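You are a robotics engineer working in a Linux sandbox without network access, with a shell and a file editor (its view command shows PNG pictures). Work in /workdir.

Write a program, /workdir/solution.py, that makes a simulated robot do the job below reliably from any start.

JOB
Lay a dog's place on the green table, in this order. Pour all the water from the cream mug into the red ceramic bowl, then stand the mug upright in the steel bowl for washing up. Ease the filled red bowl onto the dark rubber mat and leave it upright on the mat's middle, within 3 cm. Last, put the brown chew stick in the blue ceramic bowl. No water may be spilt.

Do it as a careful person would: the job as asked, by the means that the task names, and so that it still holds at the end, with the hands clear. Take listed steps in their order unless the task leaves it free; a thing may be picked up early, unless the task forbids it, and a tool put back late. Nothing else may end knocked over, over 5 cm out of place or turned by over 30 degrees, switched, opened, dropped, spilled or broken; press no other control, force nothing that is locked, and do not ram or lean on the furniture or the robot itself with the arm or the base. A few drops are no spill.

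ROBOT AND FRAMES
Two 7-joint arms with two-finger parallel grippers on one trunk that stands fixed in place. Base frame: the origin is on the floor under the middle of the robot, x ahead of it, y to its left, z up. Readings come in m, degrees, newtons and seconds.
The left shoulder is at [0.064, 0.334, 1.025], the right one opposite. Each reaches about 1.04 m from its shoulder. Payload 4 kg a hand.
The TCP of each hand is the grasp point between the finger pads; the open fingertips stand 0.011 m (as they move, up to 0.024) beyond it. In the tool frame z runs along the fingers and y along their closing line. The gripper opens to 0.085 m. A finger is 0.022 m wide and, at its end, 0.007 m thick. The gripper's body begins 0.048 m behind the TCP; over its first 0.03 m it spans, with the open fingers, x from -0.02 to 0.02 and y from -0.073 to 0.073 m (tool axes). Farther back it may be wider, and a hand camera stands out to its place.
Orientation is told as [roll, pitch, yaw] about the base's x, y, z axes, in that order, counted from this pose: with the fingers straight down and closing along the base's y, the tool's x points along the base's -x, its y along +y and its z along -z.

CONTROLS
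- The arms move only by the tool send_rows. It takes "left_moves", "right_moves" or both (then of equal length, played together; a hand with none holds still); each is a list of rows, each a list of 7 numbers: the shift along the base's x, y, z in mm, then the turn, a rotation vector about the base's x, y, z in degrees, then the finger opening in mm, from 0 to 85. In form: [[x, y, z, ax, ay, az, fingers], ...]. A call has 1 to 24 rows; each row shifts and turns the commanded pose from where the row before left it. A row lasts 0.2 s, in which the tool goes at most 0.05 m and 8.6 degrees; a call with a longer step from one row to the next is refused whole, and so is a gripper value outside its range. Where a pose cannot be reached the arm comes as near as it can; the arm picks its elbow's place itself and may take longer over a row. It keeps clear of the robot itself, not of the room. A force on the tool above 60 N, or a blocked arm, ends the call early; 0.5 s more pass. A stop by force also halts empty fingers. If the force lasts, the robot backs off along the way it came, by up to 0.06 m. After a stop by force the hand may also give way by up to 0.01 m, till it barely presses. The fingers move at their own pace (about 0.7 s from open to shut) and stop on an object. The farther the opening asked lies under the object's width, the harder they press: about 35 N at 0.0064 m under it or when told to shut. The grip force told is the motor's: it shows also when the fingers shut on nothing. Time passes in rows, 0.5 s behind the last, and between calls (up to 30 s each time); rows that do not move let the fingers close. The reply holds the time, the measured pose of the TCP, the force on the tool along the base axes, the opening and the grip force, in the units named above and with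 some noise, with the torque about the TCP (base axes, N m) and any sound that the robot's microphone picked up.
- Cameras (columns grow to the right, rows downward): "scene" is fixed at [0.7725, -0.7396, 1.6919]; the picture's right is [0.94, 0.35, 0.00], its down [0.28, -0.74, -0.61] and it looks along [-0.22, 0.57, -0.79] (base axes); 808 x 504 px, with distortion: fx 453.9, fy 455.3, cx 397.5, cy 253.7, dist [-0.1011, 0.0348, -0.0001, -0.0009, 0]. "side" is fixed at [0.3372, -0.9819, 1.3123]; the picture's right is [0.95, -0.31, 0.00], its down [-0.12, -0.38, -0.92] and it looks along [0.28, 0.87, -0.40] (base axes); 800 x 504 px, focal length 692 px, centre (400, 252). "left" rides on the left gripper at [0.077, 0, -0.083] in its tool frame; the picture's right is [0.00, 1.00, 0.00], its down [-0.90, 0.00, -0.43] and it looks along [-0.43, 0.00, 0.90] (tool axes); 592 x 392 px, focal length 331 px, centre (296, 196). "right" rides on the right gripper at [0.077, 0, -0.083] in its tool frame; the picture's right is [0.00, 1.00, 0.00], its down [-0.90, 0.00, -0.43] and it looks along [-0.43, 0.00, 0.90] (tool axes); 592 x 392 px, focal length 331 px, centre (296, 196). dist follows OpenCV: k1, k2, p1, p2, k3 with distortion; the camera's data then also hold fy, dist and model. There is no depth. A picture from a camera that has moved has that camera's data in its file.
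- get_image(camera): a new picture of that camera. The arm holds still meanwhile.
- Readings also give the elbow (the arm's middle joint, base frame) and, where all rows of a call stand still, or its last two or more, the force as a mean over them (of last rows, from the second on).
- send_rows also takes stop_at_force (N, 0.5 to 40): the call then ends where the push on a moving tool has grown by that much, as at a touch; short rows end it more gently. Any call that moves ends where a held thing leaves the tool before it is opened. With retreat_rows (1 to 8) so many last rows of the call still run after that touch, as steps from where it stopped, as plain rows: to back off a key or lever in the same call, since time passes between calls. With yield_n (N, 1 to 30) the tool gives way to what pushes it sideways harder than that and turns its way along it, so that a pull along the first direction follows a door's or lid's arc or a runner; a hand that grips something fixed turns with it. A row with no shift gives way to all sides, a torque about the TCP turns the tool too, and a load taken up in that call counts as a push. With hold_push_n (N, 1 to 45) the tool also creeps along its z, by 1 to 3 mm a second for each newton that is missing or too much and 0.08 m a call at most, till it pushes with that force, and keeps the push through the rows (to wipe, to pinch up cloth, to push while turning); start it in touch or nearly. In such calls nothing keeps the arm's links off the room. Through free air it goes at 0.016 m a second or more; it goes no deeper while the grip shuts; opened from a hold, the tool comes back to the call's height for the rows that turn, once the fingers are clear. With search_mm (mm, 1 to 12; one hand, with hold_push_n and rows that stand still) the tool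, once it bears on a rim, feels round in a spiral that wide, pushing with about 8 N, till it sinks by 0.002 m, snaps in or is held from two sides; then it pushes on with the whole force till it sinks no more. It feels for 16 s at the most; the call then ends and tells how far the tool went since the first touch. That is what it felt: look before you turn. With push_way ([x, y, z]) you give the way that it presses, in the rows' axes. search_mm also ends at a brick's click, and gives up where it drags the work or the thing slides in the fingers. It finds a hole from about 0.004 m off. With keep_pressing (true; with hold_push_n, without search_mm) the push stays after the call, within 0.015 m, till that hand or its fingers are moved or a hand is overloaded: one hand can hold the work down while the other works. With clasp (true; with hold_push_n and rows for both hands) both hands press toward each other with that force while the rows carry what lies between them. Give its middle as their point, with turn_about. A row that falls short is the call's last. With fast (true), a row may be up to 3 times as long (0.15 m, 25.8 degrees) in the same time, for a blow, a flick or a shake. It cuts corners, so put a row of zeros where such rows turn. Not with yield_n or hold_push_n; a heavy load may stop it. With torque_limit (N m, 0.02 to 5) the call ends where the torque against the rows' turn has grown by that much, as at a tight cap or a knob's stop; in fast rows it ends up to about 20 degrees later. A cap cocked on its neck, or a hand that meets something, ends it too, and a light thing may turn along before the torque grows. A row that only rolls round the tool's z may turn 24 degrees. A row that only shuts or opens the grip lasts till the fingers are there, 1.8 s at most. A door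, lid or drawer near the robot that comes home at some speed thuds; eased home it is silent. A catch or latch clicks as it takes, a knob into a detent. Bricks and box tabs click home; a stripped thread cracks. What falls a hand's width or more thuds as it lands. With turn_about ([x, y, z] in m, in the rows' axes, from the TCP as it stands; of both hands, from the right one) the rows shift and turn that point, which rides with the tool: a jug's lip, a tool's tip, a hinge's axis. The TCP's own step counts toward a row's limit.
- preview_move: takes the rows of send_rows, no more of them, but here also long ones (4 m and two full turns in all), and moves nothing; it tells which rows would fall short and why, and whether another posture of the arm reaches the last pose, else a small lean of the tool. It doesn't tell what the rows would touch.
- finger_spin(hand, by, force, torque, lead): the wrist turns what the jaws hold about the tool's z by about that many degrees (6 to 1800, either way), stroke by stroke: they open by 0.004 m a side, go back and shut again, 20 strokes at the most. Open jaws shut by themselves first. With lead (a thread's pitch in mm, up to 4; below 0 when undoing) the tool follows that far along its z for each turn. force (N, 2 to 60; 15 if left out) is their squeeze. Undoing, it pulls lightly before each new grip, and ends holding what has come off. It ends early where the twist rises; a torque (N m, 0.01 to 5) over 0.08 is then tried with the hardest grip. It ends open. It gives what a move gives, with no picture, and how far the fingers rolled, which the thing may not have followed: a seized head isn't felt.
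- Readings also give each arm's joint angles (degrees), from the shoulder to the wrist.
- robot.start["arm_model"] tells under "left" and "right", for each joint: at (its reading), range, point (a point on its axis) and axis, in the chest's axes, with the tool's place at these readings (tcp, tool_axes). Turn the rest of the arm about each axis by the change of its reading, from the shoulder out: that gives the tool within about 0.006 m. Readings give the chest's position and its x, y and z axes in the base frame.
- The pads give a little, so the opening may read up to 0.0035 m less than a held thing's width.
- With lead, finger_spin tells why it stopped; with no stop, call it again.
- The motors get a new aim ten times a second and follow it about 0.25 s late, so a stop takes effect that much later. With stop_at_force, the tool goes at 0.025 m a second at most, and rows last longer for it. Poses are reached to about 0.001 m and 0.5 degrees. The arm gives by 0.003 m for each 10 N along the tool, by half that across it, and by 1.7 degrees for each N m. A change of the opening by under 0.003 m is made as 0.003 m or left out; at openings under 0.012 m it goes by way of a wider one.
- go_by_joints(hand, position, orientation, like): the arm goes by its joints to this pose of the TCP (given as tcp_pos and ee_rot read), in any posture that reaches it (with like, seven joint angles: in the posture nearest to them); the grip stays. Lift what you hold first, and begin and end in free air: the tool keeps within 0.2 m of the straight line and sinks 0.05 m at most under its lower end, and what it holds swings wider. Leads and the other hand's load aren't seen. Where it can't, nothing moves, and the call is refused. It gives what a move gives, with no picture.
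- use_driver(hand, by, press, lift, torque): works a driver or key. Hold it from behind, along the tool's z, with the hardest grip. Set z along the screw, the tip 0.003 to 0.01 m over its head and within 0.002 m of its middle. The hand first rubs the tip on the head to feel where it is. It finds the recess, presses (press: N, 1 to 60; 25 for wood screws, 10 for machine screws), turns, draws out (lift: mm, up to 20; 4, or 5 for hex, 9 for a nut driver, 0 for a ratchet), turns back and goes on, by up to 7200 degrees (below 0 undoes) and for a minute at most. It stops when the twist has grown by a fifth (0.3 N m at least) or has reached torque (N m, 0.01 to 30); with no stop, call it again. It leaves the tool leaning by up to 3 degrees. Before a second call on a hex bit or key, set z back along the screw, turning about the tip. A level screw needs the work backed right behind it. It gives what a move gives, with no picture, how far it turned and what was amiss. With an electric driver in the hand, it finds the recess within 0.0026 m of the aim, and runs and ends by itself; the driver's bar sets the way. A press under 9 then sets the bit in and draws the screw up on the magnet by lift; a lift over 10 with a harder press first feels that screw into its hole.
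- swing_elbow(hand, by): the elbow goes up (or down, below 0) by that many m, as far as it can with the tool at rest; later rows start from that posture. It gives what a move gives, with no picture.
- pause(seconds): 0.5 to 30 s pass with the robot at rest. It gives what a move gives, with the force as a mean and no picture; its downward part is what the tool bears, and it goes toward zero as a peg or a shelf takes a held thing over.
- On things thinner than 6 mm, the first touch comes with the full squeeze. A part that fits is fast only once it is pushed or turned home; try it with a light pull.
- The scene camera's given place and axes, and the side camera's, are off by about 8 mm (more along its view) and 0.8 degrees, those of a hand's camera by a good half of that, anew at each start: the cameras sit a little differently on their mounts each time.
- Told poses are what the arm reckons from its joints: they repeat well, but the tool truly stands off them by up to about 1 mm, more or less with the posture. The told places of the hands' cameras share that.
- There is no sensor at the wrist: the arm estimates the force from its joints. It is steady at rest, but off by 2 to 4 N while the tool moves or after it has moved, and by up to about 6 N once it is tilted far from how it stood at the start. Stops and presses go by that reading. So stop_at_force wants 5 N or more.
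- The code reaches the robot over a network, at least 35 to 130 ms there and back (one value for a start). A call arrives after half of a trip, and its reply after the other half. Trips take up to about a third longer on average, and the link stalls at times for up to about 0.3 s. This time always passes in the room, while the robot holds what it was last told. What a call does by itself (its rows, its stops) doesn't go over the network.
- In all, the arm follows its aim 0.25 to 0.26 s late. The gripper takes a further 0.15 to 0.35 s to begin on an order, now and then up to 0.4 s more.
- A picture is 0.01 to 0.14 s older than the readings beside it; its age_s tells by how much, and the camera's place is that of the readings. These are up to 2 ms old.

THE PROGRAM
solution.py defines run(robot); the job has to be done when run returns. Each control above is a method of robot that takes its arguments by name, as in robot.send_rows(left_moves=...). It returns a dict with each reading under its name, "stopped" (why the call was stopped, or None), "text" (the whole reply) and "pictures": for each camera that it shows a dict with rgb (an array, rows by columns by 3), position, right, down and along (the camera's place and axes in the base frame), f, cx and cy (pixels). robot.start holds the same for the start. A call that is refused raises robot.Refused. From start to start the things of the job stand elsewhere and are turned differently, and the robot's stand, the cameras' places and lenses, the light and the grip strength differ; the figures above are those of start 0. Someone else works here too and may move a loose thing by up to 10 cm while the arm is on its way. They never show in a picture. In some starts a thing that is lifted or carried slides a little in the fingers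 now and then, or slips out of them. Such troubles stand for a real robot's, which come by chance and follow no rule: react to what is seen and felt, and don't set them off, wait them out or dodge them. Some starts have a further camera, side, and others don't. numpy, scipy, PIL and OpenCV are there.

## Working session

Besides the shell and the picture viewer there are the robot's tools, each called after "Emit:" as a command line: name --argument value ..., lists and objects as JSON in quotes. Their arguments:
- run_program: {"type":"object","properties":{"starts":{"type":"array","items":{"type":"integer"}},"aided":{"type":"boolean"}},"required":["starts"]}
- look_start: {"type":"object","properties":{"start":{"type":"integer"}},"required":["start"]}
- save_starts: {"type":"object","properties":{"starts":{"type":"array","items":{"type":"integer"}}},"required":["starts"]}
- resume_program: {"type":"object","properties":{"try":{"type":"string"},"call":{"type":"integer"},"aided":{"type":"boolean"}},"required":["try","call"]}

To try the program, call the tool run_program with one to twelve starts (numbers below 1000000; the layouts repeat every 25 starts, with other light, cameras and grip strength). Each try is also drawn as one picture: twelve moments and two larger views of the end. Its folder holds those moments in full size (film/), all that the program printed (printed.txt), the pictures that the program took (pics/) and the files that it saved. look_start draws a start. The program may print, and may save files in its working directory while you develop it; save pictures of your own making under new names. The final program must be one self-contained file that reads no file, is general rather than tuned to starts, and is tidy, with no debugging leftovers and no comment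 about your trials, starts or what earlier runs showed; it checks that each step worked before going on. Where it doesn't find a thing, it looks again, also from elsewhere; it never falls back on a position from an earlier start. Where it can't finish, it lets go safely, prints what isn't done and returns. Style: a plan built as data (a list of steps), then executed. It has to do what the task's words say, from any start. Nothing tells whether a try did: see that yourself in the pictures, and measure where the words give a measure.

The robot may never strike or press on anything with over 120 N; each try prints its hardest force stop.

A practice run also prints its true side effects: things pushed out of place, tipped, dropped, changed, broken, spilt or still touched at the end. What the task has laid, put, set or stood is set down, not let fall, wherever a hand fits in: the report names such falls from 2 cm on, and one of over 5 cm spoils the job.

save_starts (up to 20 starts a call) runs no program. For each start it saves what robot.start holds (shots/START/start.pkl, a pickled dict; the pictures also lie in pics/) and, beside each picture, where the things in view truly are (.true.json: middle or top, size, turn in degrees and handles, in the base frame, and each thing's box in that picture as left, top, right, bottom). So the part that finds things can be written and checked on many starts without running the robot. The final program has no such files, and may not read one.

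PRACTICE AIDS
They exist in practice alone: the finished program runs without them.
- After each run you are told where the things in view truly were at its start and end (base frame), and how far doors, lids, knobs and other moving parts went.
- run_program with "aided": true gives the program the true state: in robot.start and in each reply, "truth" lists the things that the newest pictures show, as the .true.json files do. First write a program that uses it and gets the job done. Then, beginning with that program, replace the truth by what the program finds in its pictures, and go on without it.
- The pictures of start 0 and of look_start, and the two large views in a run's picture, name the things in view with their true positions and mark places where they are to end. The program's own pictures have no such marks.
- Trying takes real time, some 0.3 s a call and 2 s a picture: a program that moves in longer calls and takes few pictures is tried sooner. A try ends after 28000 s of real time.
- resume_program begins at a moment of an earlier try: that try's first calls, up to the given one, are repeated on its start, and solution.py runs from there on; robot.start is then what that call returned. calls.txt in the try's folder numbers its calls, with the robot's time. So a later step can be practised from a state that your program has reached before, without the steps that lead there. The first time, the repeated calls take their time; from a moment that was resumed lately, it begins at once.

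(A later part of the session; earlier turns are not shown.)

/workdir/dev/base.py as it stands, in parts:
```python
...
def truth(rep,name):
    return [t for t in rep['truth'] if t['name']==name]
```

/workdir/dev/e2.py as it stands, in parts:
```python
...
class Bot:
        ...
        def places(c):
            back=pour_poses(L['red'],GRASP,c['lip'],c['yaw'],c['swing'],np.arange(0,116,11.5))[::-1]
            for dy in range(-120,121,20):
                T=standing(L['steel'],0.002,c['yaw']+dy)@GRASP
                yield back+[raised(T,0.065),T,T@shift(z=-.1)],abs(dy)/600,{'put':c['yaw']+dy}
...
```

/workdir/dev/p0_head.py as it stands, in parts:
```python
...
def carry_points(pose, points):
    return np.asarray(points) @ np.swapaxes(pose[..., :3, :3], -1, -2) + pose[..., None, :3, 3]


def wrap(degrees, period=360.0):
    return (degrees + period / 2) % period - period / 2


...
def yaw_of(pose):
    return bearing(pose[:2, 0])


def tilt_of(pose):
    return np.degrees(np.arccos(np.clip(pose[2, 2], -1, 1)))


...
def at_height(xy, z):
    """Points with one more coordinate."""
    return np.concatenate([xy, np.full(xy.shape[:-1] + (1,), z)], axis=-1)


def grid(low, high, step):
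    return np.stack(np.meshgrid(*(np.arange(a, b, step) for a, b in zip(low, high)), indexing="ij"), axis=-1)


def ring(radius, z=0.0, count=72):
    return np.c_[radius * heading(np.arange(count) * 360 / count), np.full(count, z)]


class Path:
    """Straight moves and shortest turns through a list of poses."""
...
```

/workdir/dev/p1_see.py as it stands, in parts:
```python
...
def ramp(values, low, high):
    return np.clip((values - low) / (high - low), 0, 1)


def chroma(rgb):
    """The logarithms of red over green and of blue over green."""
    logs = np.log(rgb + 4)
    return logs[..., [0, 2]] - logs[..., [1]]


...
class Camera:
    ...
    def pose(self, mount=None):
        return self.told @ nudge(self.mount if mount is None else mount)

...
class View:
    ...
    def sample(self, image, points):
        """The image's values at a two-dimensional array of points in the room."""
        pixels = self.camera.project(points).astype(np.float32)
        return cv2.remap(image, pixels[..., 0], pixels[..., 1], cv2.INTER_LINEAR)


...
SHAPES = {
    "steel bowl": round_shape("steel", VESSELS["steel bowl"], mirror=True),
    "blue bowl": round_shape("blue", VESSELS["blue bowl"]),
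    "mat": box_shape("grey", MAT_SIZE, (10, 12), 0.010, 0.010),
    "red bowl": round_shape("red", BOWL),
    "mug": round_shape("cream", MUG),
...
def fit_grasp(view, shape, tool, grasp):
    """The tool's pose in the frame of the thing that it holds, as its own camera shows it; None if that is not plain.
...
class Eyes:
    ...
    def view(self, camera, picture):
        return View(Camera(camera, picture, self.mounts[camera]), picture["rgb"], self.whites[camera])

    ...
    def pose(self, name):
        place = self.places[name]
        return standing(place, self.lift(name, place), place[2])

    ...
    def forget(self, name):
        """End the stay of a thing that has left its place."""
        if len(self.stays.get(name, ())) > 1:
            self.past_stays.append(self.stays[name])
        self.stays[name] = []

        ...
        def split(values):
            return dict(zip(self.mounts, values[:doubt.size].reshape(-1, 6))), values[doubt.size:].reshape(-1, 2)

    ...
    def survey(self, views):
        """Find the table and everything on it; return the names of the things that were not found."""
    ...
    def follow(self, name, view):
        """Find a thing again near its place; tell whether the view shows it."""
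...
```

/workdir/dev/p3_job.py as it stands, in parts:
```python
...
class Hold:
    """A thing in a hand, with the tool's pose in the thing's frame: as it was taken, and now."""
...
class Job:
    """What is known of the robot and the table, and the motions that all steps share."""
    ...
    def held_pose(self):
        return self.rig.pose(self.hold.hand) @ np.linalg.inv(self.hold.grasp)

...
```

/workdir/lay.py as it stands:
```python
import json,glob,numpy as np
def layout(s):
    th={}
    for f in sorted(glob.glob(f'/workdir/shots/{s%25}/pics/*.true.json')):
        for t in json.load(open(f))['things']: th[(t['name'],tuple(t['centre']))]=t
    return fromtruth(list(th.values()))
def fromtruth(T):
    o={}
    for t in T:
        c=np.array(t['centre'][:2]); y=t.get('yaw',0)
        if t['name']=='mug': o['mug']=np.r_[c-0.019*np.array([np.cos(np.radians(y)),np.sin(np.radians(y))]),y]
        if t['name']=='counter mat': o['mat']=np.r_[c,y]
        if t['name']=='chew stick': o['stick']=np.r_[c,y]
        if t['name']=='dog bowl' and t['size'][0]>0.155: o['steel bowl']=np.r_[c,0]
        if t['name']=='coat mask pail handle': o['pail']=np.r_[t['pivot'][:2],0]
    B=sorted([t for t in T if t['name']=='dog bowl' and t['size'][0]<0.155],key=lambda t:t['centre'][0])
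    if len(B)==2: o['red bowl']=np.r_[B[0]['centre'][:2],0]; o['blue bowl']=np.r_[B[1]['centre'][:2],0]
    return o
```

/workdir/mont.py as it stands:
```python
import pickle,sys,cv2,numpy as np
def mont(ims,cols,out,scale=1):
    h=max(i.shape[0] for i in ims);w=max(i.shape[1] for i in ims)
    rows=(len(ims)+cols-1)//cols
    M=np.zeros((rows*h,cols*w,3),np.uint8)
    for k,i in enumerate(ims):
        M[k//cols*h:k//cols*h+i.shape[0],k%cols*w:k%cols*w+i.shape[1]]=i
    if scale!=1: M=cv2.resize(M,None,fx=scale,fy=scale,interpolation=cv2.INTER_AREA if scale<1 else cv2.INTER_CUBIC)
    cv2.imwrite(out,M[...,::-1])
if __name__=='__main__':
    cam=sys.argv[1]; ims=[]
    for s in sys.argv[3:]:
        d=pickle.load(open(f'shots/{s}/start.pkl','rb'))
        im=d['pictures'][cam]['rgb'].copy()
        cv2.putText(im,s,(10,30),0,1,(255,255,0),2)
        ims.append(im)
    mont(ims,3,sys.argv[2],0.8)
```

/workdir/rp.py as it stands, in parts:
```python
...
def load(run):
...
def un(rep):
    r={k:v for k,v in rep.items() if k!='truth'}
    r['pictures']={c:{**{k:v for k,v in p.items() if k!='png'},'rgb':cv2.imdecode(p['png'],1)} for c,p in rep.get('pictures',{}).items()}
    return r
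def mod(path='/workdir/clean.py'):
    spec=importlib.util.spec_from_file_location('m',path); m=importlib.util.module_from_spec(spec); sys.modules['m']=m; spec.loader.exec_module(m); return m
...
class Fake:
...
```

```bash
        if grasp is not None and differ(grasp, hold.grasp, 0.002, 2.0):
            hold.grasp = grasp
        return view

    def bring(self, poses, target=None, speed=None, turn_speed=None):
        """Carry the held thing through the poses, with a look at it after each leg.

        On the way to a target, the grip has to stay good and the target in its place; tell whether it was last seen.
        """
        hold, handling = self.hold, HANDLING[self.hold.name]
        pace = speed or handling.speed, turn_speed or handling.turn_speed
        planned = target and self.eyes.pose(target)
        path = Path([self.held_pose(), *poses])
        durations = path.durations(*pace)
        seen = False
        for times in np.linspace(0, durations.sum(), 16 * int(np.ceil(durations.sum() / LEG_TIME)) + 1)[1:].reshape(-1, 16):
            self.rig.move(hold.hand, path.at(times, durations) @ hold.grasp, *pace)
            view = self.look_at_load()
            if target and differ(hold.first_grasp, hold.grasp, *handling.slack):
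                raise Setback(f"the {hold.name} is sliding out of the fingers")
            seen = target and self.watch(target, planned, view)
        return seen

    def travel(self, route, target=None):
        """Carry the held thing from stop to stop; tell at which of them the target was seen."""
        return [self.bring([stop], target) for index, stop in enumerate(route, 1)
                if index == len(route) or differ(self.held_pose(), stop, 0.004, 4.0)]

    def lower(self, lift):
        """Lower the held thing until it bears on something; tell whether it then rests `lift` above the table."""
        hold, goal = self.hold, level(self.held_pose(), lift)
        stops = [(raised(goal, 0.010), 0.025)] * bool(self.held_pose()[2, 3] > goal[2, 3] + 0.015)
        for pose, speed in (*stops, (raised(goal, -0.004), 0.008)):
            if self.rig.move(hold.hand, [pose @ hold.grasp], speed, 10.0, TOUCH_FORCE):
                break
        if not self.still_held():
            raise Setback(f"the {hold.name} has slipped out of the fingers")
        return self.held_pose()[2, 3] < goal[2, 3] + 0.015

    def let_go(self):
        """Open the fingers and draw back along them."""
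        hold, pose = self.hold, self.held_pose()
        self.eyes.places[hold.name] = np.r_[pose[:2, 3], yaw_of(pose)]
        self.hold, self.surveyed = None, False
        self.rig.grip(hold.hand, HANDLING[hold.name].opening)
        self.rig.move(hold.hand, [self.rig.pose(hold.hand) @ shift(z=-STANDOFF)], 0.06)

    def set_home(self):
        """Set the held thing down on the support that it is over."""
        name = self.hold.name
        if not self.lower(HOMES[name].lift):
            raise Setback(f"the {name} met something on its way down")
        self.set_down.add(name)
        self.let_go()

    def put_down(self):
        """Set the held thing down on a free spot nearby, from where it can be taken anew."""
        hold, start = self.hold, self.held_pose()
        if self.still_held():
            reach = np.linalg.norm(SHAPES[hold.name].top, axis=1).max()
            spots = grid(start[:2, 3] - 0.24, start[:2, 3] + 0.25, 0.03).reshape(-1, 2)
            gaps = self.room(hold.hand).free_floor(spots) - reach

            def options(_):
                for (spot, gap), height in product(zip(spots[gaps > 0.01], gaps[gaps > 0.01]), (JUST_CLEAR, OVER_BOWLS)):
                    route = [level(start, height), standing(spot, height, yaw_of(start))]
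                    cost = 3 * distance(spot, start[:2, 3]) + 8 * max(0.05 - gap, 0) + 3 * abs(TABLE_Z + height - start[2, 3])
                    yield route, cost, {"route": route}

            courses = best(self.leave(self.carry(self.here(hold.hand), hold.name, options), hold.name, 0.0), 1)
            self.travel(courses[0]["route"] if courses else [])
            self.lower(0.0)
        self.let_go()


# ---------------------------------------------------------------- the steps

LOOKOUTS = ((("right", -0.05, -0.20), ("left", -0.05, 0.05)),
            (("right", -0.14, -0.02), ("left", -0.10, -0.16)),
            (("right", -0.05, -0.34), ("left", -0.05, 0.25)))


def survey_table(job):
    job.clear_hands()
    for lookouts in LOOKOUTS:
        if not (missing := job.survey(lookouts)):
            job.surveyed = True
            return
    raise Impossible("nowhere to be seen: " + ", ".join(missing))


def miss_from_home(job, name, points=((0.0, 0.0, 0.0),)):
    """How far points of a thing that has been set down lie from the middle of its support."""
    support = HOMES[name].support
    if name not in job.set_down or not {name, support} <= job.eyes.places.keys():
        return np.inf
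    return max(distance(point[:2], job.eyes.places[support][:2]) for point in carry_points(job.eyes.pose(name), points))


# The mug

LAST_TILT = 112
POUR_STAGES = (0, 30, 45, 60, 72, 84, 98, LAST_TILT)


def mug_grasps():
    """Round the mug's body from aslant above, with the handle ahead of the hand or under it."""
    return [(turn("z", side + off) @ shift(z=0.073) @ leaning(45), abs(off) / 500)
            for side, off in product((0, 180), range(-42, 43, 12))]


def pour_poses(bowl, lip, yaw, swing, tilts):
    """Poses of the mug as it tips over its lip, which stays near the bowl's middle.

    lip is counted from the handle. The mug may swing round as it tips, so that the wrist mainly rolls.
    """
    poses = []
    for tilt in tilts:
        way = yaw + lip + swing * tilt
        height = OVER_BOWLS + max(MUG.height * np.cos(np.radians(tilt)), 0.014)
        poses.append(standing(bowl[:2] - 0.016 * heading(way), height, way) @ turn("y", tilt)
                     @ shift(-MUG.radius, 0, -MUG.height) @ turn("z", -lip))
    return poses


def ways_to_pour(job, courses):
    bowl, tilts = job.eyes.places["red bowl"], np.linspace(0, LAST_TILT, 11)

    def options(course):
        start, facing = course.thing, bearing(course.grasp[:2, 2])
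        for side, turned, swing in product((-1, 1), range(-140, 141, 20), (0.0, 0.7)):
            pour = (facing + 50 * side, yaw_of(start) + turned, swing * side)
            if abs(wrap(pour[0])) > 55:
                yield [level(start, OVER_BOWLS), *pour_poses(bowl, *pour, tilts)], abs(turned) / 700, {"pour": pour}

    def back(course):
        return [(pour_poses(bowl, *course["pour"], tilts[::-1]), 0.0, {})]

    return job.carry(best(job.carry(courses, "mug", options), 40), "mug", back)


def ways_to_steel_bowl(job, courses):
    """The mug stops short of the bowl, which it then hides, and stands a little off its middle to make room for the handle."""
    def options(course):
        start = course.thing
        for turned in range(-150, 151, 15):
            yaw = yaw_of(start) + turned
            over = standing(job.eyes.places["steel bowl"][:2] - 0.005 * heading(yaw), OVER_BOWLS, yaw)
            short = shift(*(-0.07 * heading(bearing((over @ course.grasp)[:2, 2])))) @ over
            route = [level(start, OVER_BOWLS), short, over]
            yield route, abs(turned) / 900, {"route": route}

    return job.leave(job.carry(courses, "mug", options), "mug", HOMES["mug"].lift)


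def pour_water(job):
    def onward(courses):
        return ways_to_steel_bowl(job, ways_to_pour(job, courses))

    def poses(first, last):
        return pour_poses(bowl, *pour, np.linspace(first, last, 2 + int(abs(last - first) / 5)))

    job.take("mug", mug_grasps(), onward)
    courses = ways_to_pour(job, job.here(job.hold.hand))
    pour = choose(ways_to_steel_bowl(job, courses) or courses, "pour with this grasp")["pour"]
    bowl = job.eyes.places["red bowl"].copy()
    if not job.travel([level(job.held_pose(), OVER_BOWLS), poses(0, 0)[0]], "red bowl")[-1]:
        raise Setback("no camera shows the red bowl under the mug")
    try:
        for first, last in zip(POUR_STAGES, POUR_STAGES[1:]):
            job.bring(poses(first, last), "red bowl", turn_speed=18.0 if first == 0 else 10.0)
        job.rig.call("pause", seconds=2.5)
    finally:
        if job.still_held():
            job.bring(poses(tilt_of(job.held_pose()), 0), speed=0.15, turn_speed=30.0)
    job.poured = not mug_shows_water(job.look_at_load(), job.held_pose())


def stand_mug(job):
    job.take("mug", mug_grasps(), lambda courses: ways_to_steel_bowl(job, courses))
    course = choose(ways_to_steel_bowl(job, job.here(job.hold.hand)), "reach the steel bowl with this grasp")
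    if not any(job.travel(course["route"], "steel bowl")[-2:]):
        raise Setback("no camera shows the steel bowl before the mug")
    job.set_home()


# The red bowl

def bowl_grasps():
    """A pinch of the rim, leaning like the bowl's wall."""
    return [(turn("z", way) @ shift(-0.0725, 0, 0.046) @ leaning(16.5) @ turn("z", side), 0.0)
            for way, side in product(range(0, 360, 20), (-90, 90))]


def ways_to_mat(job, courses):
    """The bowl goes just clear of the table, round what is in its way, and over it only if it has to."""
    mat = job.eyes.places["mat"][:2]

    def options(course):
        start, yaw = course.thing[:2, 3], yaw_of(course.thing)
        across = heading(bearing(mat - start) + 90)
        for bend, height, turned in product((0, -0.05, 0.05, -0.1, 0.1), (JUST_CLEAR, OVER_BOWLS), (0, -30, 30)):
            route = [standing(start, height, yaw), standing((start + mat) / 2 + bend * across, height, yaw + turned / 2),
                     standing(mat, height, yaw + turned)]
            yield route, 2 * abs(bend) + 12 * (height - JUST_CLEAR) + abs(turned) / 400, {"route": route}

    return job.leave(job.carry(courses, "red bowl", options), "red bowl", HOMES["red bowl"].lift)


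def ease_bowl(job):
    job.take("red bowl", bowl_grasps(), lambda courses: ways_to_mat(job, courses))
    course = choose(ways_to_mat(job, job.here(job.hold.hand)), "reach the mat with this grasp")
    if not any(job.travel(course["route"], "mat")[-2:]):
        raise Setback("no camera shows the mat under the red bowl")
    job.set_home()


# The stick

STICK_ENDS = [(side * STICK_SIZE[0] / 2, 0.0, 0.0) for side in (-1, 1)]


def stick_grasps():
    """Across the stick, with the finger tips just above the table; a lean along the stick is preferred to a roll."""
    tips = np.array([(x, side * (width / 2 + 0.005), reach) for x, side in product((-0.009, 0.009), (-1, 1))
                     for width, reach in ((HANDLING["stick"].opening, 0.022), (STICK_SIZE[1], 0.0235))])
    grasps = []
    for way, along, lean, roll in product((0, 180), (0, -0.02), (0, 15, 30, 42, 54), range(-32, 33, 8)):
        grasp = turn("z", way) @ shift(along, 0, STICK_SIZE[2] / 2) @ turn("x", roll) @ leaning(lean)
        back = (0.002 - carry_points(grasp, tips)[:, 2].min()) / -grasp[2, 2]
        grasps.append((grasp @ shift(z=-back), abs(roll) / 40 + lean / 400 + abs(along) * 3))
    return grasps


def ways_to_blue_bowl(job, courses):
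    def options(course):
        for turned in range(-120, 121, 15):
            route = [level(course.thing, OVER_BOWLS),
                     standing(job.eyes.places["blue bowl"], OVER_BOWLS, yaw_of(course.thing) + turned)]
            yield route, abs(turned) / 900, {"route": route}

    return job.leave(job.carry(courses, "stick", options), "stick", HOMES["stick"].lift)


def put_stick(job):
    job.take("stick", stick_grasps(), lambda courses: ways_to_blue_bowl(job, courses))
    course = choose(ways_to_blue_bowl(job, job.here(job.hold.hand)), "reach the blue bowl with this grasp")
    if not job.travel(course["route"], "blue bowl")[-1]:
        raise Setback("no camera shows the blue bowl under the stick")
    job.set_home()


# ---------------------------------------------------------------- the plan

@dataclass(frozen=True)
class Step:
    """An action, the check that it has worked, and how often it may be tried."""
    name: str
    action: Callable[[Job], None]
    done: Callable[[Job], bool]
    tries: int = 7


PLAN = [
    Step("look over the table with the hands clear", survey_table, lambda job: job.surveyed, tries=35),
    Step("pour the water into the red bowl", pour_water, lambda job: job.poured),
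    Step("stand the mug in the steel bowl", stand_mug, lambda job: miss_from_home(job, "mug") < 0.022),
    Step("ease the red bowl onto the mat", ease_bowl, lambda job: miss_from_home(job, "red bowl") < 0.018),
    Step("put the stick in the blue bowl", put_stick, lambda job: miss_from_home(job, "stick", STICK_ENDS) < BOWL.radius),
]


def execute(plan, job):
    """Keep doing the first step whose check fails. Letting go of a thing, or a setback, calls for a new look."""
    tries = Counter()
    while step := next((step for step in plan if not step.done(job)), None):
        tries[step] += 1
        if tries[step] > step.tries:
            raise Impossible(f"tried {step.tries} times to {step.name}")
        print(step.name)
        try:
            step.action(job)
        except Setback as setback:
            print(f"  setback: {setback}")
            if not (job.hold and isinstance(setback, Moved)):
                job.surveyed = False


def let_go_safely(job):
    for _ in range(3):
        try:
            return job.clear_hands()
        except Setback as setback:
            print(f"  setback: {setback}")


def run(robot):
    job = Job(robot)
    try:
        execute(PLAN, job)
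        print("the dog's place is laid")
    except Impossible as reason:
        let_go_safely(job)
        print(f"giving up: {reason}")
        print("not done: " + "; ".join(step.name for step in PLAN[1:] if not step.done(job)))
EOF
python3 - <<'EOF'
p='/workdir/dev/p2_plan.py'; s=open(p).read()
s=s.replace('''def hand_balls(opening):''','''WRIST = np.array([0.0, 0.0, -0.31, 1.0])


def hand_balls(opening):''')
open(p,'w').write(s)
EOF
cat > dev/devwrap.py <<'EOF'


# ==== development wrapper: logs every call ====
_real_run = run
def run(robot):
    import pickle, time, traceback, builtins, resource, os
    out = open('log.pkl', 'wb'); n = [0]
    def put(entry): pickle.dump(entry, out); out.flush(); n[0] += 1
    def strip(rep):
        r = dict(rep)
        r['pictures'] = {c: {**{k: v for k, v in p.items() if k != 'rgb'}, 'png': cv2.imencode('.png', p['rgb'])[1]} for c, p in rep.get('pictures', {}).items()}
        return r
    class Proxy:
        Refused = robot.Refused
        start = {k: v for k, v in robot.start.items() if k != 'truth'}
        def __getattr__(s, name):
            def f(**kw):
                try: rep = getattr(robot, name)(**kw)
                except robot.Refused as e:
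                    put((name, kw, {'refused': str(e)})); raise
                put((name, kw, strip(rep)))
                if rep.get('stopped') and 'as much as was asked' not in rep['stopped']: print('  stop: %s' % rep['stopped'][:150])
                for k, v in rep.items():
                    if 'sound' in k or 'hear' in k: print('  %s: %s' % (k, v))
                return {k: v for k, v in rep.items() if k != 'truth'}
            return f
    put(('start', {}, strip(robot.start)))
    def pr(*a):
        t = ' '.join(map(str, a))
        builtins.print('[%d]' % (n[0] - 1), t if t.startswith(('  ', 'giv', 'not')) else t[:5], end='\n' if t.startswith(('  ', 'giv', 'not')) else ' ', flush=True)
    globals()['print'] = pr
    _lal = Job.look_at_load
    def lal(job):
        g = job.hold.grasp; v = _lal(job)
        if job.hold.grasp is not g:
            p = Path([g, job.hold.grasp]); pr('  slide %s %.1f mm %.1f deg' % (job.hold.name, np.linalg.norm(p.shifts) * 1000, np.degrees(np.linalg.norm(p.turns))))
        return v
    Job.look_at_load = lal
    if 'dev_hooks' in globals(): dev_hooks()
    t0 = time.time()
    try: _real_run(Proxy())
    except Exception: builtins.print(traceback.format_exc()[-1500:])
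    finally:
        builtins.print('real %.0f s, cpu %.0f s, %d MB' % (time.time() - t0, time.process_time(), resource.getrusage(0).ru_maxrss // 1024))
EOF
python3 - <<'EOF'
p='/workdir/rp.py'; s=open(p).read()
s=s.replace('''def load(run):
    d=glob.glob(f'/workdir/runs/{int(run):03d}_*')[0]
    return pickle.load(open(d+'/log.pkl','rb'))''','''def load(run):
    run=str(run)
    if '_' in run and 'start' not in run: a,b=run.split('_'); run=f'{int(a):03d}_start{b}'
    d=glob.glob(f'/workdir/runs/{int(run):03d}_*')[0] if run.isdigit() else '/workdir/runs/'+run
    f=open(d+'/log.pkl','rb'); L=[]
    while True:
        try: e=pickle.load(f)
        except Exception: return L
        if isinstance(e,list): return e
        L.append(e)''')
open(p,'w').write(s)
p='/workdir/tr.py'; s=open(p).read()
s=s.replace("L=pickle.load(open(glob.glob('/workdir/runs/'+sys.argv[1]+'*')[0]+'/log.pkl','rb'))","L=load(sys.argv[1])")
open(p,'w').write(s)
EOF
./build.sh; wc -l clean.py; python3 -m pyflakes clean.py 2>&1 | head
```

```text
1502 clean.py
python3.13: No module named pyflakes
```

```bash
cd /workdir; cat > t8.py <<'EOF'
from rp import *
m=mod()
def truepose(name,T,L0):
    t=[x for x in T if x['name']=={'mug':'mug','stick':'chew stick','red bowl':'dog bowl'}[name]]
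    if name=='red bowl': t=[x for x in t if x['size'][0]<.155]; t=sorted(t,key=lambda x:np.linalg.norm(np.array(x['centre'][:2])-L0[:2]))[:1]
    return t[0] if t else None
for run in sys.argv[1:]:
    L=load(run); F=Fake(L); job=m.Job(F); views=[]; truth=fromtruth(L[0][2]['truth']); order=['mug','red bowl','stick']; print(run)
    for i,(n,k,r) in enumerate(L[1:],1):
        job.rig.state.update({a:b for a,b in r.items() if a not in('pictures',)})
        if n=='send_rows':
            hand='left' if 'left_moves' in k else 'right'; ask=k[hand+'_moves'][-1][6]
            if ask<12 and not job.hold:
                name=order.pop(0); g=np.linalg.inv(job.eyes.pose(name))@job.rig.pose(hand); job.hold=m.Hold(name,hand,g,g); job.eyes.forget(name)
            elif job.hold and ask>20:
                p=job.held_pose(); job.eyes.places[job.hold.name]=np.r_[p[:2,3],m.yaw_of(p)]; last=job.hold.name; job.hold=None
        if n!='get_image': continue
        v=job.view(k['camera'],un(r)['pictures'][k['camera']])
        if not job.eyes.places:
            views.append(v); truth.update(fromtruth(r['truth']))
            if len(views)==len(job.eyes.fixed_cameras)+2:
                print(job.eyes.survey(views),' '.join('%s %s'%(a[:5],np.round((p[:2]-truth[a][:2])*1000,1).tolist()+([round(m.wrap(p[2]-truth[a][2],360 if a=='mug' else 180))] if 'bowl' not in a else [])) for a,p in job.eyes.places.items()))
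            continue
        if job.hold and k['camera']==job.hold.hand:
            h=job.hold; g=m.fit_grasp(v,m.SHAPES[h.name],job.rig.pose(h.hand),h.grasp)
            t=truepose(h.name,r['truth'],job.held_pose()[:3,3])
            bottom=m.carry_points(job.held_pose(),np.array([m.ring(x,0.006,24) for x in (.006,.012,.018)])); c=m.chroma(np.median(v.sample(v.rgb,bottom),axis=(0,1)))-v.white
            if g is None: print(i,h.name,'None'); continue
            P=job.rig.pose(h.hand)@np.linalg.inv(g); d=m.Path([h.grasp,g]); mid=(P@[0.019*(h.name=='mug'),0,{'mug':.047,'red bowl':.0225,'stick':.0075}[h.name],1])[:3]
            print(i,h.name,'slide %.1f mm %.1f deg'%(np.linalg.norm(d.shifts)*1e3,np.degrees(np.linalg.norm(d.turns))),'err',t and np.round((mid-t['centre'])*1e3,1),'tilt %.0f'%m.tilt_of(P),t and t['tilt'],'water %.2f'%(c[0]-c[1]) if h.name=='mug' else '')
        elif not job.hold and k['camera'] in m.HANDS and order:
            if len(order)<3 and last:
                print(i,'after',last,job.eyes.follow(last,v),job.eyes.places[last].round(4),fromtruth(r['truth']).get(last),job.eyes.stays[last][-1].share if job.eyes.stays[last] else None); last=None
            else: job.eyes.follow(order[0],v)
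EOF
python3 t8.py 6_1 6_2 12_4
```

```text
6_1
[] steel [-3.0, -1.3] blue  [-3.5, 0.5] mat [-2.6, -0.9, 0] red b [-1.9, 0.1] mug [-2.7, -2.1, 1] stick [-2.1, 1.0, 0]
24 mug slide 2.9 mm 0.4 deg err [-1.3 -0.3  2.6] tilt 0 0 water 0.03
26 mug slide 2.8 mm 0.9 deg err [-0.9 -0.4  3.2] tilt 1 0 water 0.04
28 mug slide 2.7 mm 0.8 deg err [-0.4 -0.8  3.1] tilt 1 0 water 0.04
29 mug slide 2.6 mm 1.0 deg err [-0.3 -0.9  2.9] tilt 1 0 water 0.04
31 mug None
32 mug None
34 mug slide 2.9 mm 0.7 deg err [ 1.3 -0.2  2.5] tilt 45 45 water 0.08
35 mug slide 3.0 mm 0.7 deg err [ 1.3 -0.1  2.6] tilt 45 45 water 0.08
37 mug slide 1.7 mm 0.7 deg err [ 2.2 -0.2  1.2] tilt 60 60 water 0.05
38 mug slide 1.7 mm 0.6 deg err [ 2.1 -0.2  1.2] tilt 60 60 water 0.05
40 mug slide 2.6 mm 0.3 deg err [1.7 0.9 2. ] tilt 72 72 water 0.24
41 mug slide 2.7 mm 0.6 deg err [1.9 1.  2. ] tilt 72 72 water 0.24
43 mug slide 1.8 mm 0.1 deg err [1.9 1.  1.8] tilt 84 84 water 0.29
44 mug slide 1.8 mm 0.2 deg err [2.  1.1 1.8] tilt 84 84 water 0.29
46 mug slide 2.1 mm 0.0 deg err [1.5 2.1 1.9] tilt 98 98 water 0.31
47 mug slide 1.9 mm 0.3 deg err [1.6 2.  1.7] tilt 98 98 water 0.33
49 mug slide 1.0 mm 0.9 deg err [2.4 1.2 1.6] tilt 111 112 water 0.48
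53 mug slide 2.6 mm 0.3 deg err [-0.4 -1.1  2.6] tilt 0 0 water 0.36
55 mug slide 2.6 mm 0.8 deg err [-0.1 -0.9  2.9] tilt 1 0 water 0.37
56 mug slide 2.5 mm 0.7 deg err [-0.  -0.9  2.8] tilt 1 0 water 0.35
58 mug slide 2.2 mm 0.5 deg err [ 0.8 -1.1  2.9] tilt 1 0 water 0.36
62 mug slide 22.1 mm 0.6 deg err [ 0.5 -0.7 22.8] tilt 1 0 water 0.34
65 after mug True [  0.7001   0.193  -28.6   ] [  0.70054552   0.1935     -30.        ] 0.8157036
84 red bowl slide 1.5 mm 0.8 deg err [-2.5  2.7  0.6] tilt 1 1 
87 red bowl slide 1.7 mm 0.7 deg err [-1.5  2.2  0.1] tilt 1 0 
88 red bowl slide 1.8 mm 0.7 deg err [-1.4  2.3  0.3] tilt 1 0 
90 red bowl slide 1.5 mm 0.7 deg err [-1.9  2.2  1.4] tilt 1 0 
93 after red bowl True [ 0.4881  0.1752 -0.3999] [0.488 0.173 0.   ] 0.875
112 stick slide 2.2 mm 1.6 deg err [-0.5  3.2 -2.2] tilt 2 8 
114 stick slide 2.5 mm 1.6 deg err [-1.   2.8 -1.9] tilt 2 9 
115 stick slide 2.2 mm 1.6 deg err [-1.   3.6 -1.7] tilt 2 9 
117 stick slide 3.2 mm 2.3 deg err [-0.2  3.7 -1.9] tilt 2 9 
6_2
[] steel [-0.5, -0.6] blue  [-1.0, 1.3] mat [0.5, -0.3, 0] red b [0.4, 1.5] mug [-1.8, -0.3, 0] stick [0.7, 0.7, 0]
23 mug slide 2.1 mm 0.5 deg err [0.3 2.2 1.9] tilt 1 0 water 0.05
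26 mug slide 1.4 mm 0.5 deg err [0.7 1.8 0.6] tilt 1 0 water 0.05
28 mug slide 2.1 mm 0.6 deg err [-0.5  1.5  1.8] tilt 1 0 water 0.05
29 mug slide 1.8 mm 0.5 deg err [-0.6  1.4  1.5] tilt 1 0 water 0.05
31 mug slide 2.1 mm 0.5 deg err [-1.3  0.9  2.6] tilt 29 30 water 0.05
32 mug slide 2.1 mm 0.2 deg err [-1.5  1.1  2.6] tilt 30 30 water 0.05
34 mug slide 1.9 mm 0.6 deg err [-1.5  0.9  2.6] tilt 45 45 water 0.04
35 mug slide 1.9 mm 0.7 deg err [-0.5  0.9  2.7] tilt 45 45 water 0.05
37 mug slide 1.8 mm 0.3 deg err [-1.4  0.4  2.7] tilt 60 60 water 0.06
38 mug slide 1.5 mm 0.4 deg err [-2.5 -0.1  1.4] tilt 60 60 water 0.05
40 mug slide 1.1 mm 0.7 deg err [-1.8 -0.3  2.6] tilt 72 72 water 0.13
41 mug slide 1.3 mm 0.2 deg err [-2.6 -0.6  2.3] tilt 72 72 water 0.13
43 mug slide 2.9 mm 0.7 deg err [-0.2  1.7  3.6] tilt 83 84 water 0.15
44 mug slide 3.6 mm 0.6 deg err [-0.1  2.1  4.2] tilt 84 84 water 0.15
46 mug slide 3.5 mm 0.3 deg err [-2.9 -0.8  3.4] tilt 98 98 water 0.11
47 mug slide 4.0 mm 0.6 deg err [-3.2 -1.5  4.5] tilt 97 98 water 0.12
49 mug None
53 mug slide 1.3 mm 0.2 deg err [-1.   1.4  0.3] tilt 0 0 water 0.37
55 mug slide 0.5 mm 0.4 deg err [-0.3  1.1 -0.6] tilt 0 0 water 0.32
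56 mug slide 0.4 mm 0.3 deg err [-0.2  0.8 -0. ] tilt 0 0 water 0.34
58 mug slide 0.6 mm 1.7 deg err [-1.   1.4 -0.3] tilt 2 0 water 0.36
62 mug slide 21.1 mm 0.2 deg err [-1.5  1.  21.1] tilt 0 0 water 0.34
65 after mug True [   0.6424    0.1468 -124.9291] [   0.64289795    0.14356389 -125.        ] 0.85301334
82 red bowl slide 3.0 mm 1.0 deg err [ 0.6 -0.1 -1.7] tilt 1 1 
85 red bowl slide 2.3 mm 1.0 deg err [ 0.8  0.6 -0.6] tilt 1 1 
86 red bowl slide 2.1 mm 1.1 deg err [-0.3  0.7 -0.6] tilt 1 1 
88 red bowl slide 2.1 mm 0.7 deg err [0.3 1.  0. ] tilt 1 0 
91 after red bowl True [0.4019 0.0873 0.1001] [0.403 0.087 0.   ] 0.9166666666666666
109 stick slide 1.0 mm 1.6 deg err [ 0.3  0.4 -1.3] tilt 2 0 
111 stick slide 1.6 mm 1.1 deg err [ 0.3  0.4 -2.2] tilt 1 0 
112 stick slide 2.4 mm 0.2 deg err [ 0.   0.1 -1.5] tilt 0 0 
114 stick slide 1.7 mm 0.3 deg err [-1.2  0.9 -0.7] tilt 0 0 
12_4
[] steel [-1.0, -3.2] blue  [-1.9, -1.2] mat [-0.6, -3.1, 0] red b [-0.1, -1.7] mug [-0.7, -3.2, 3] stick [-0.4, -2.3, 0]
23 mug slide 4.1 mm 0.7 deg err [-0.1 -2.8  3.8] tilt 1 0 water 0.04
26 mug slide 4.2 mm 1.0 deg err [-0.2 -2.4  4.1] tilt 1 0 water 0.04
28 mug slide 4.1 mm 6.0 deg err [ 0.4 -0.3  1.9] tilt 6 0 water 0.04
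29 mug slide 3.9 mm 5.8 deg err [ 0.5 -0.3  1.9] tilt 6 0 water 0.04
31 mug slide 4.1 mm 0.4 deg err [-0.8 -4.4  3.2] tilt 30 30 water 0.05
32 mug slide 3.9 mm 0.4 deg err [-0.8 -4.6  3. ] tilt 30 30 water 0.05
34 mug slide 3.1 mm 1.5 deg err [-1.6 -5.5  1.4] tilt 44 45 water 0.02
35 mug slide 3.2 mm 1.3 deg err [-1.6 -5.4  1.4] tilt 44 45 water 0.02
37 mug slide 3.1 mm 1.6 deg err [-1.2 -5.1  0.8] tilt 59 60 water -0.00
38 mug slide 3.1 mm 1.5 deg err [-1.1 -5.   0.8] tilt 59 60 water 0.00
40 mug slide 2.5 mm 0.7 deg err [-1.  -4.5  0.2] tilt 72 72 water 0.18
41 mug slide 2.4 mm 0.2 deg err [-0.7 -4.   0.5] tilt 72 72 water 0.19
43 mug None
44 mug None
46 mug None
47 mug None
49 mug None
52 mug slide 4.0 mm 3.8 deg err [ 0.7 -1.   2.9] tilt 4 1 water 0.44
54 mug slide 4.0 mm 0.4 deg err [ 0.6 -3.   3. ] tilt 1 1 water 0.32
55 mug slide 3.8 mm 0.9 deg err [ 0.7 -3.5  3. ] tilt 1 1 water 0.32
57 mug slide 4.0 mm 0.5 deg err [ 0.7 -2.7  4. ] tilt 0 1 water 0.33
61 mug None
64 after mug True [  0.7284   0.1845 -72.0172] [  0.72808244   0.19035259 -75.        ] 0.5217288
81 red bowl slide 2.1 mm 0.8 deg err [-1.8  0.7  1. ] tilt 1 1 
84 red bowl slide 2.4 mm 1.1 deg err [-1.9  1.  -0. ] tilt 1 0 
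85 red bowl slide 1.7 mm 0.8 deg err [-1.9  1.1  0.4] tilt 1 0 
88 red bowl slide 2.0 mm 0.9 deg err [-1.4  0.6  1.7] tilt 1 0 
91 after red bowl True [ 0.5098  0.1643 -0.0995] [0.51  0.166 0.   ] 0.875
109 stick slide 2.6 mm 1.1 deg err [-1.3 -1.9 -2.5] tilt 1 3 
111 stick slide 2.2 mm 1.7 deg err [-2.1 -1.8 -1.9] tilt 2 3 
112 stick slide 2.2 mm 1.7 deg err [-1.9 -1.8 -1.9] tilt 2 3 
114 stick slide 1.8 mm 0.7 deg err [-1.3 -0.5 -2. ] tilt 1 4 
```

```bash
cd /workdir; cat > im.py <<'EOF'
# usage: im.py cols scale run:call ...
from rp import *
from mont import mont
ims=[]; cache={}
for a in sys.argv[3:]:
    run,cs=a.split(':'); L=cache.setdefault(run,None) or load(run); cache[run]=L
    for c in cs.split(','):
        if '-' in c: lo,hi=map(int,c.split('-')); idx=[i for i in range(lo,min(hi+1,len(L))) if L[i][2].get('pictures')]
        else: idx=[int(c)]
        for i in idx:
            for cam,p in un(L[i][2])['pictures'].items():
                im=p['rgb'].copy()
                if im.shape[1]>600: im=cv2.resize(im,(592,int(im.shape[0]*592/im.shape[1])),interpolation=cv2.INTER_AREA)
                cv2.putText(im,f'{run}:{i} {cam}',(5,18),0,0.6,(255,255,0),2); ims.append(im)
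mont(ims,int(sys.argv[1]),'/workdir/v/a.png',float(sys.argv[2]))
EOF
python3 im.py 3 0.9 12_4:64,28,43,46 6_1:31 6_2:65
```

```text
(no output)
```

View /workdir/v/a.png

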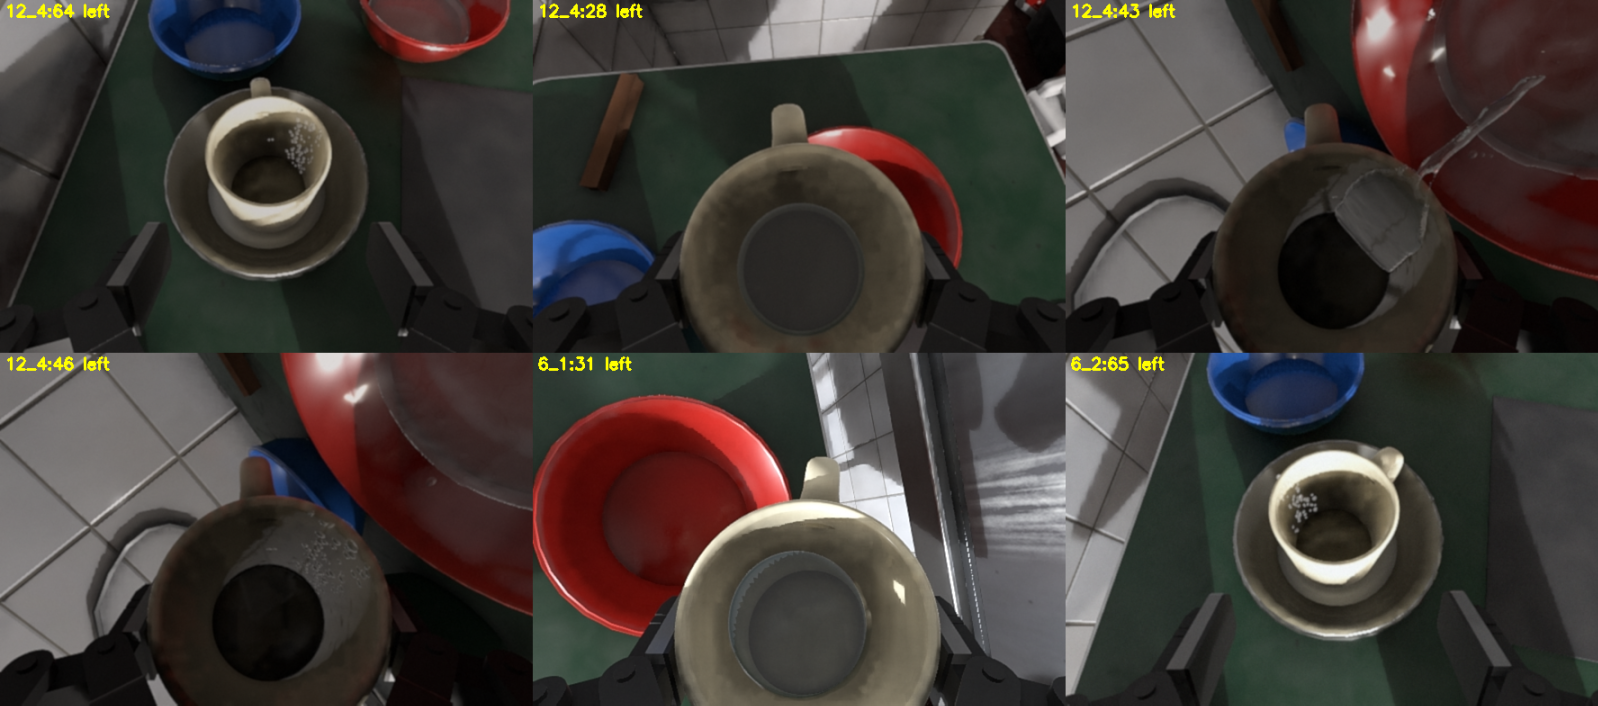

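```bash
cd /workdir; cat > t9.py <<'EOF'
from rp import *
from mont import mont
m=mod(); ims=[]
for run,i in (('12_4',64),('6_2',65),('6_1',65)):
    L=load(run); job=m.Job(Fake(L)); job.rig.state.update(L[i-1][2] if 't' in L[i-1][2] and 'left_tcp_pos' in L[i-1][2] else L[i-2][2])
    v=job.view('left',un(L[i][2])['pictures']['left']); t=fromtruth(L[i][2]['truth'])['mug']
    z=0.898; light=np.log(v.rgb[...,1]+4)
    centres=m.at_height(m.grid(t[:2]-.02,t[:2]+.02,.001),z).reshape(-1,1,3)
    for R in (.037,.038,.039,.040,.041,.042):
        inner,outer=(centres+m.ring(R+o) for o in(-.002,.002))
        li=m.ramp(v.sample(light,inner)-v.sample(light,outer),0,.3)
        a=(li*v.sample(v.colours['cream']*v.clear,inner)*v.sample(v.clear,outer)).mean(1); b=li.mean(1)
        print(run,R,'%.2f'%a.max(),((centres[a.argmax(),0,:2]-t[:2])*1e3).round(),'%.2f'%b.max(),((centres[b.argmax(),0,:2]-t[:2])*1e3).round())
    ims+= [(v.colours['cream'][...,None]*v.clear[...,None]*v.rgb).astype(np.uint8)]
mont(ims,3,'v/a.png',0.8)
EOF
python3 t9.py
```

```text
12_4 0.037 0.55 [ 0. -5.] 0.79 [-2. -1.]
12_4 0.038 0.70 [-1. -4.] 0.90 [-2.  0.]
12_4 0.039 0.71 [-1. -4.] 0.98 [-2.  1.]
12_4 0.04 0.68 [-2. -2.] 0.93 [-2.  0.]
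12_4 0.041 0.58 [-2. -1.] 0.79 [-2. -1.]
12_4 0.042 0.51 [-1.  0.] 0.68 [2. 2.]
6_2 0.037 0.60 [-3.  3.] 0.60 [-3.  3.]
6_2 0.038 0.82 [-2.  5.] 0.82 [-2.  5.]
6_2 0.039 0.88 [-1.  6.] 0.90 [-2.  6.]
6_2 0.04 0.91 [-3.  7.] 0.93 [-2.  7.]
6_2 0.041 0.86 [-2.  6.] 0.90 [-2.  5.]
6_2 0.042 0.72 [-4.  6.] 0.75 [-1.  6.]
6_1 0.037 0.52 [-8.  1.] 0.53 [-20.   7.]
6_1 0.038 0.74 [-2. -1.] 0.74 [-2. -1.]
6_1 0.039 0.83 [-3. -1.] 0.84 [-3. -1.]
6_1 0.04 0.93 [-4. -1.] 0.98 [-4.  0.]
6_1 0.041 0.90 [-4. -1.] 0.98 [-3.  0.]
6_1 0.042 0.85 [-2. -1.] 0.95 [-3. -1.]
```

View /workdir/v/a.png

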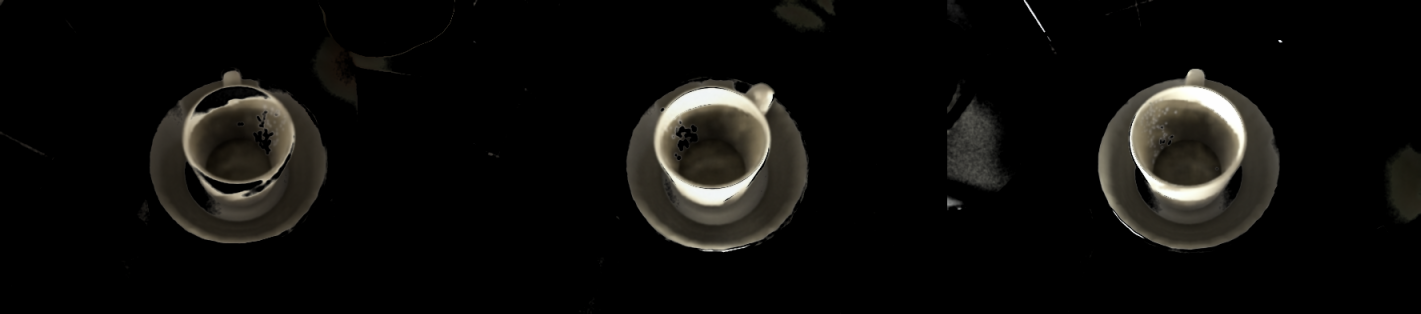

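```bash
cd /workdir; python3 - <<'EOF'
import glob,cv2,numpy as np,collections
for cam in ('left','right','scene','side'):
    print(cam,[int(np.percentile(cv2.GaussianBlur(cv2.imread(f),(0,0),0.8)[...,1],99.97)) for s in range(20) for f in glob.glob(f'shots/{s}/pics/*_{cam}.png')])
for s in (0,3,4,5,6,7,8,9):
    for cam in('left','right'):
        v=[int(np.percentile(cv2.GaussianBlur(cv2.imread(f),(0,0),0.8)[...,1],99.97)) for f in sorted(glob.glob(f'runs/012_start{s}/pics/*_{cam}.png'))]
        print(s,cam,np.percentile(v,[0,20,50,100]))
EOF
```

```text
left [252, 250, 244, 255, 207, 255, 255, 255, 255, 248, 235, 255, 255, 248, 248, 237, 239, 236, 255, 255]
right [247, 247, 241, 231, 247, 229, 255, 253, 233, 255, 252, 241, 255, 244, 239, 254, 255, 255, 230, 255]
scene [226, 233, 248, 227, 231, 233, 195, 231, 232, 240, 242, 223, 250, 248, 186, 226, 228, 202, 234, 207]
side [247, 253, 255, 250, 211, 229, 254, 254, 255, 239, 244, 255, 255, 231, 254, 238, 255, 255, 254, 255]
0 left [252.  252.4 253.  254. ]
0 right [190.  242.2 254.  255. ]
3 left [231.  252.6 255.  255. ]
3 right [218.  221.4 238.  255. ]
4 left [188. 196. 208. 232.]
4 right [180.  206.2 240.5 255. ]
5 left [232. 252. 255. 255.]
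5 right [227. 235. 246. 255.]
6 left [237.  245.8 252.  255. ]
6 right [243.  253.2 255.  255. ]
7 left [217. 248. 254. 255.]
7 right [239.  249.8 254.  255. ]
8 left [198.  228.4 240.5 255. ]
8 right [233.  236.  240.5 248. ]
9 left [209.  248.4 255.  255. ]
9 right [255. 255. 255. 255.]
```

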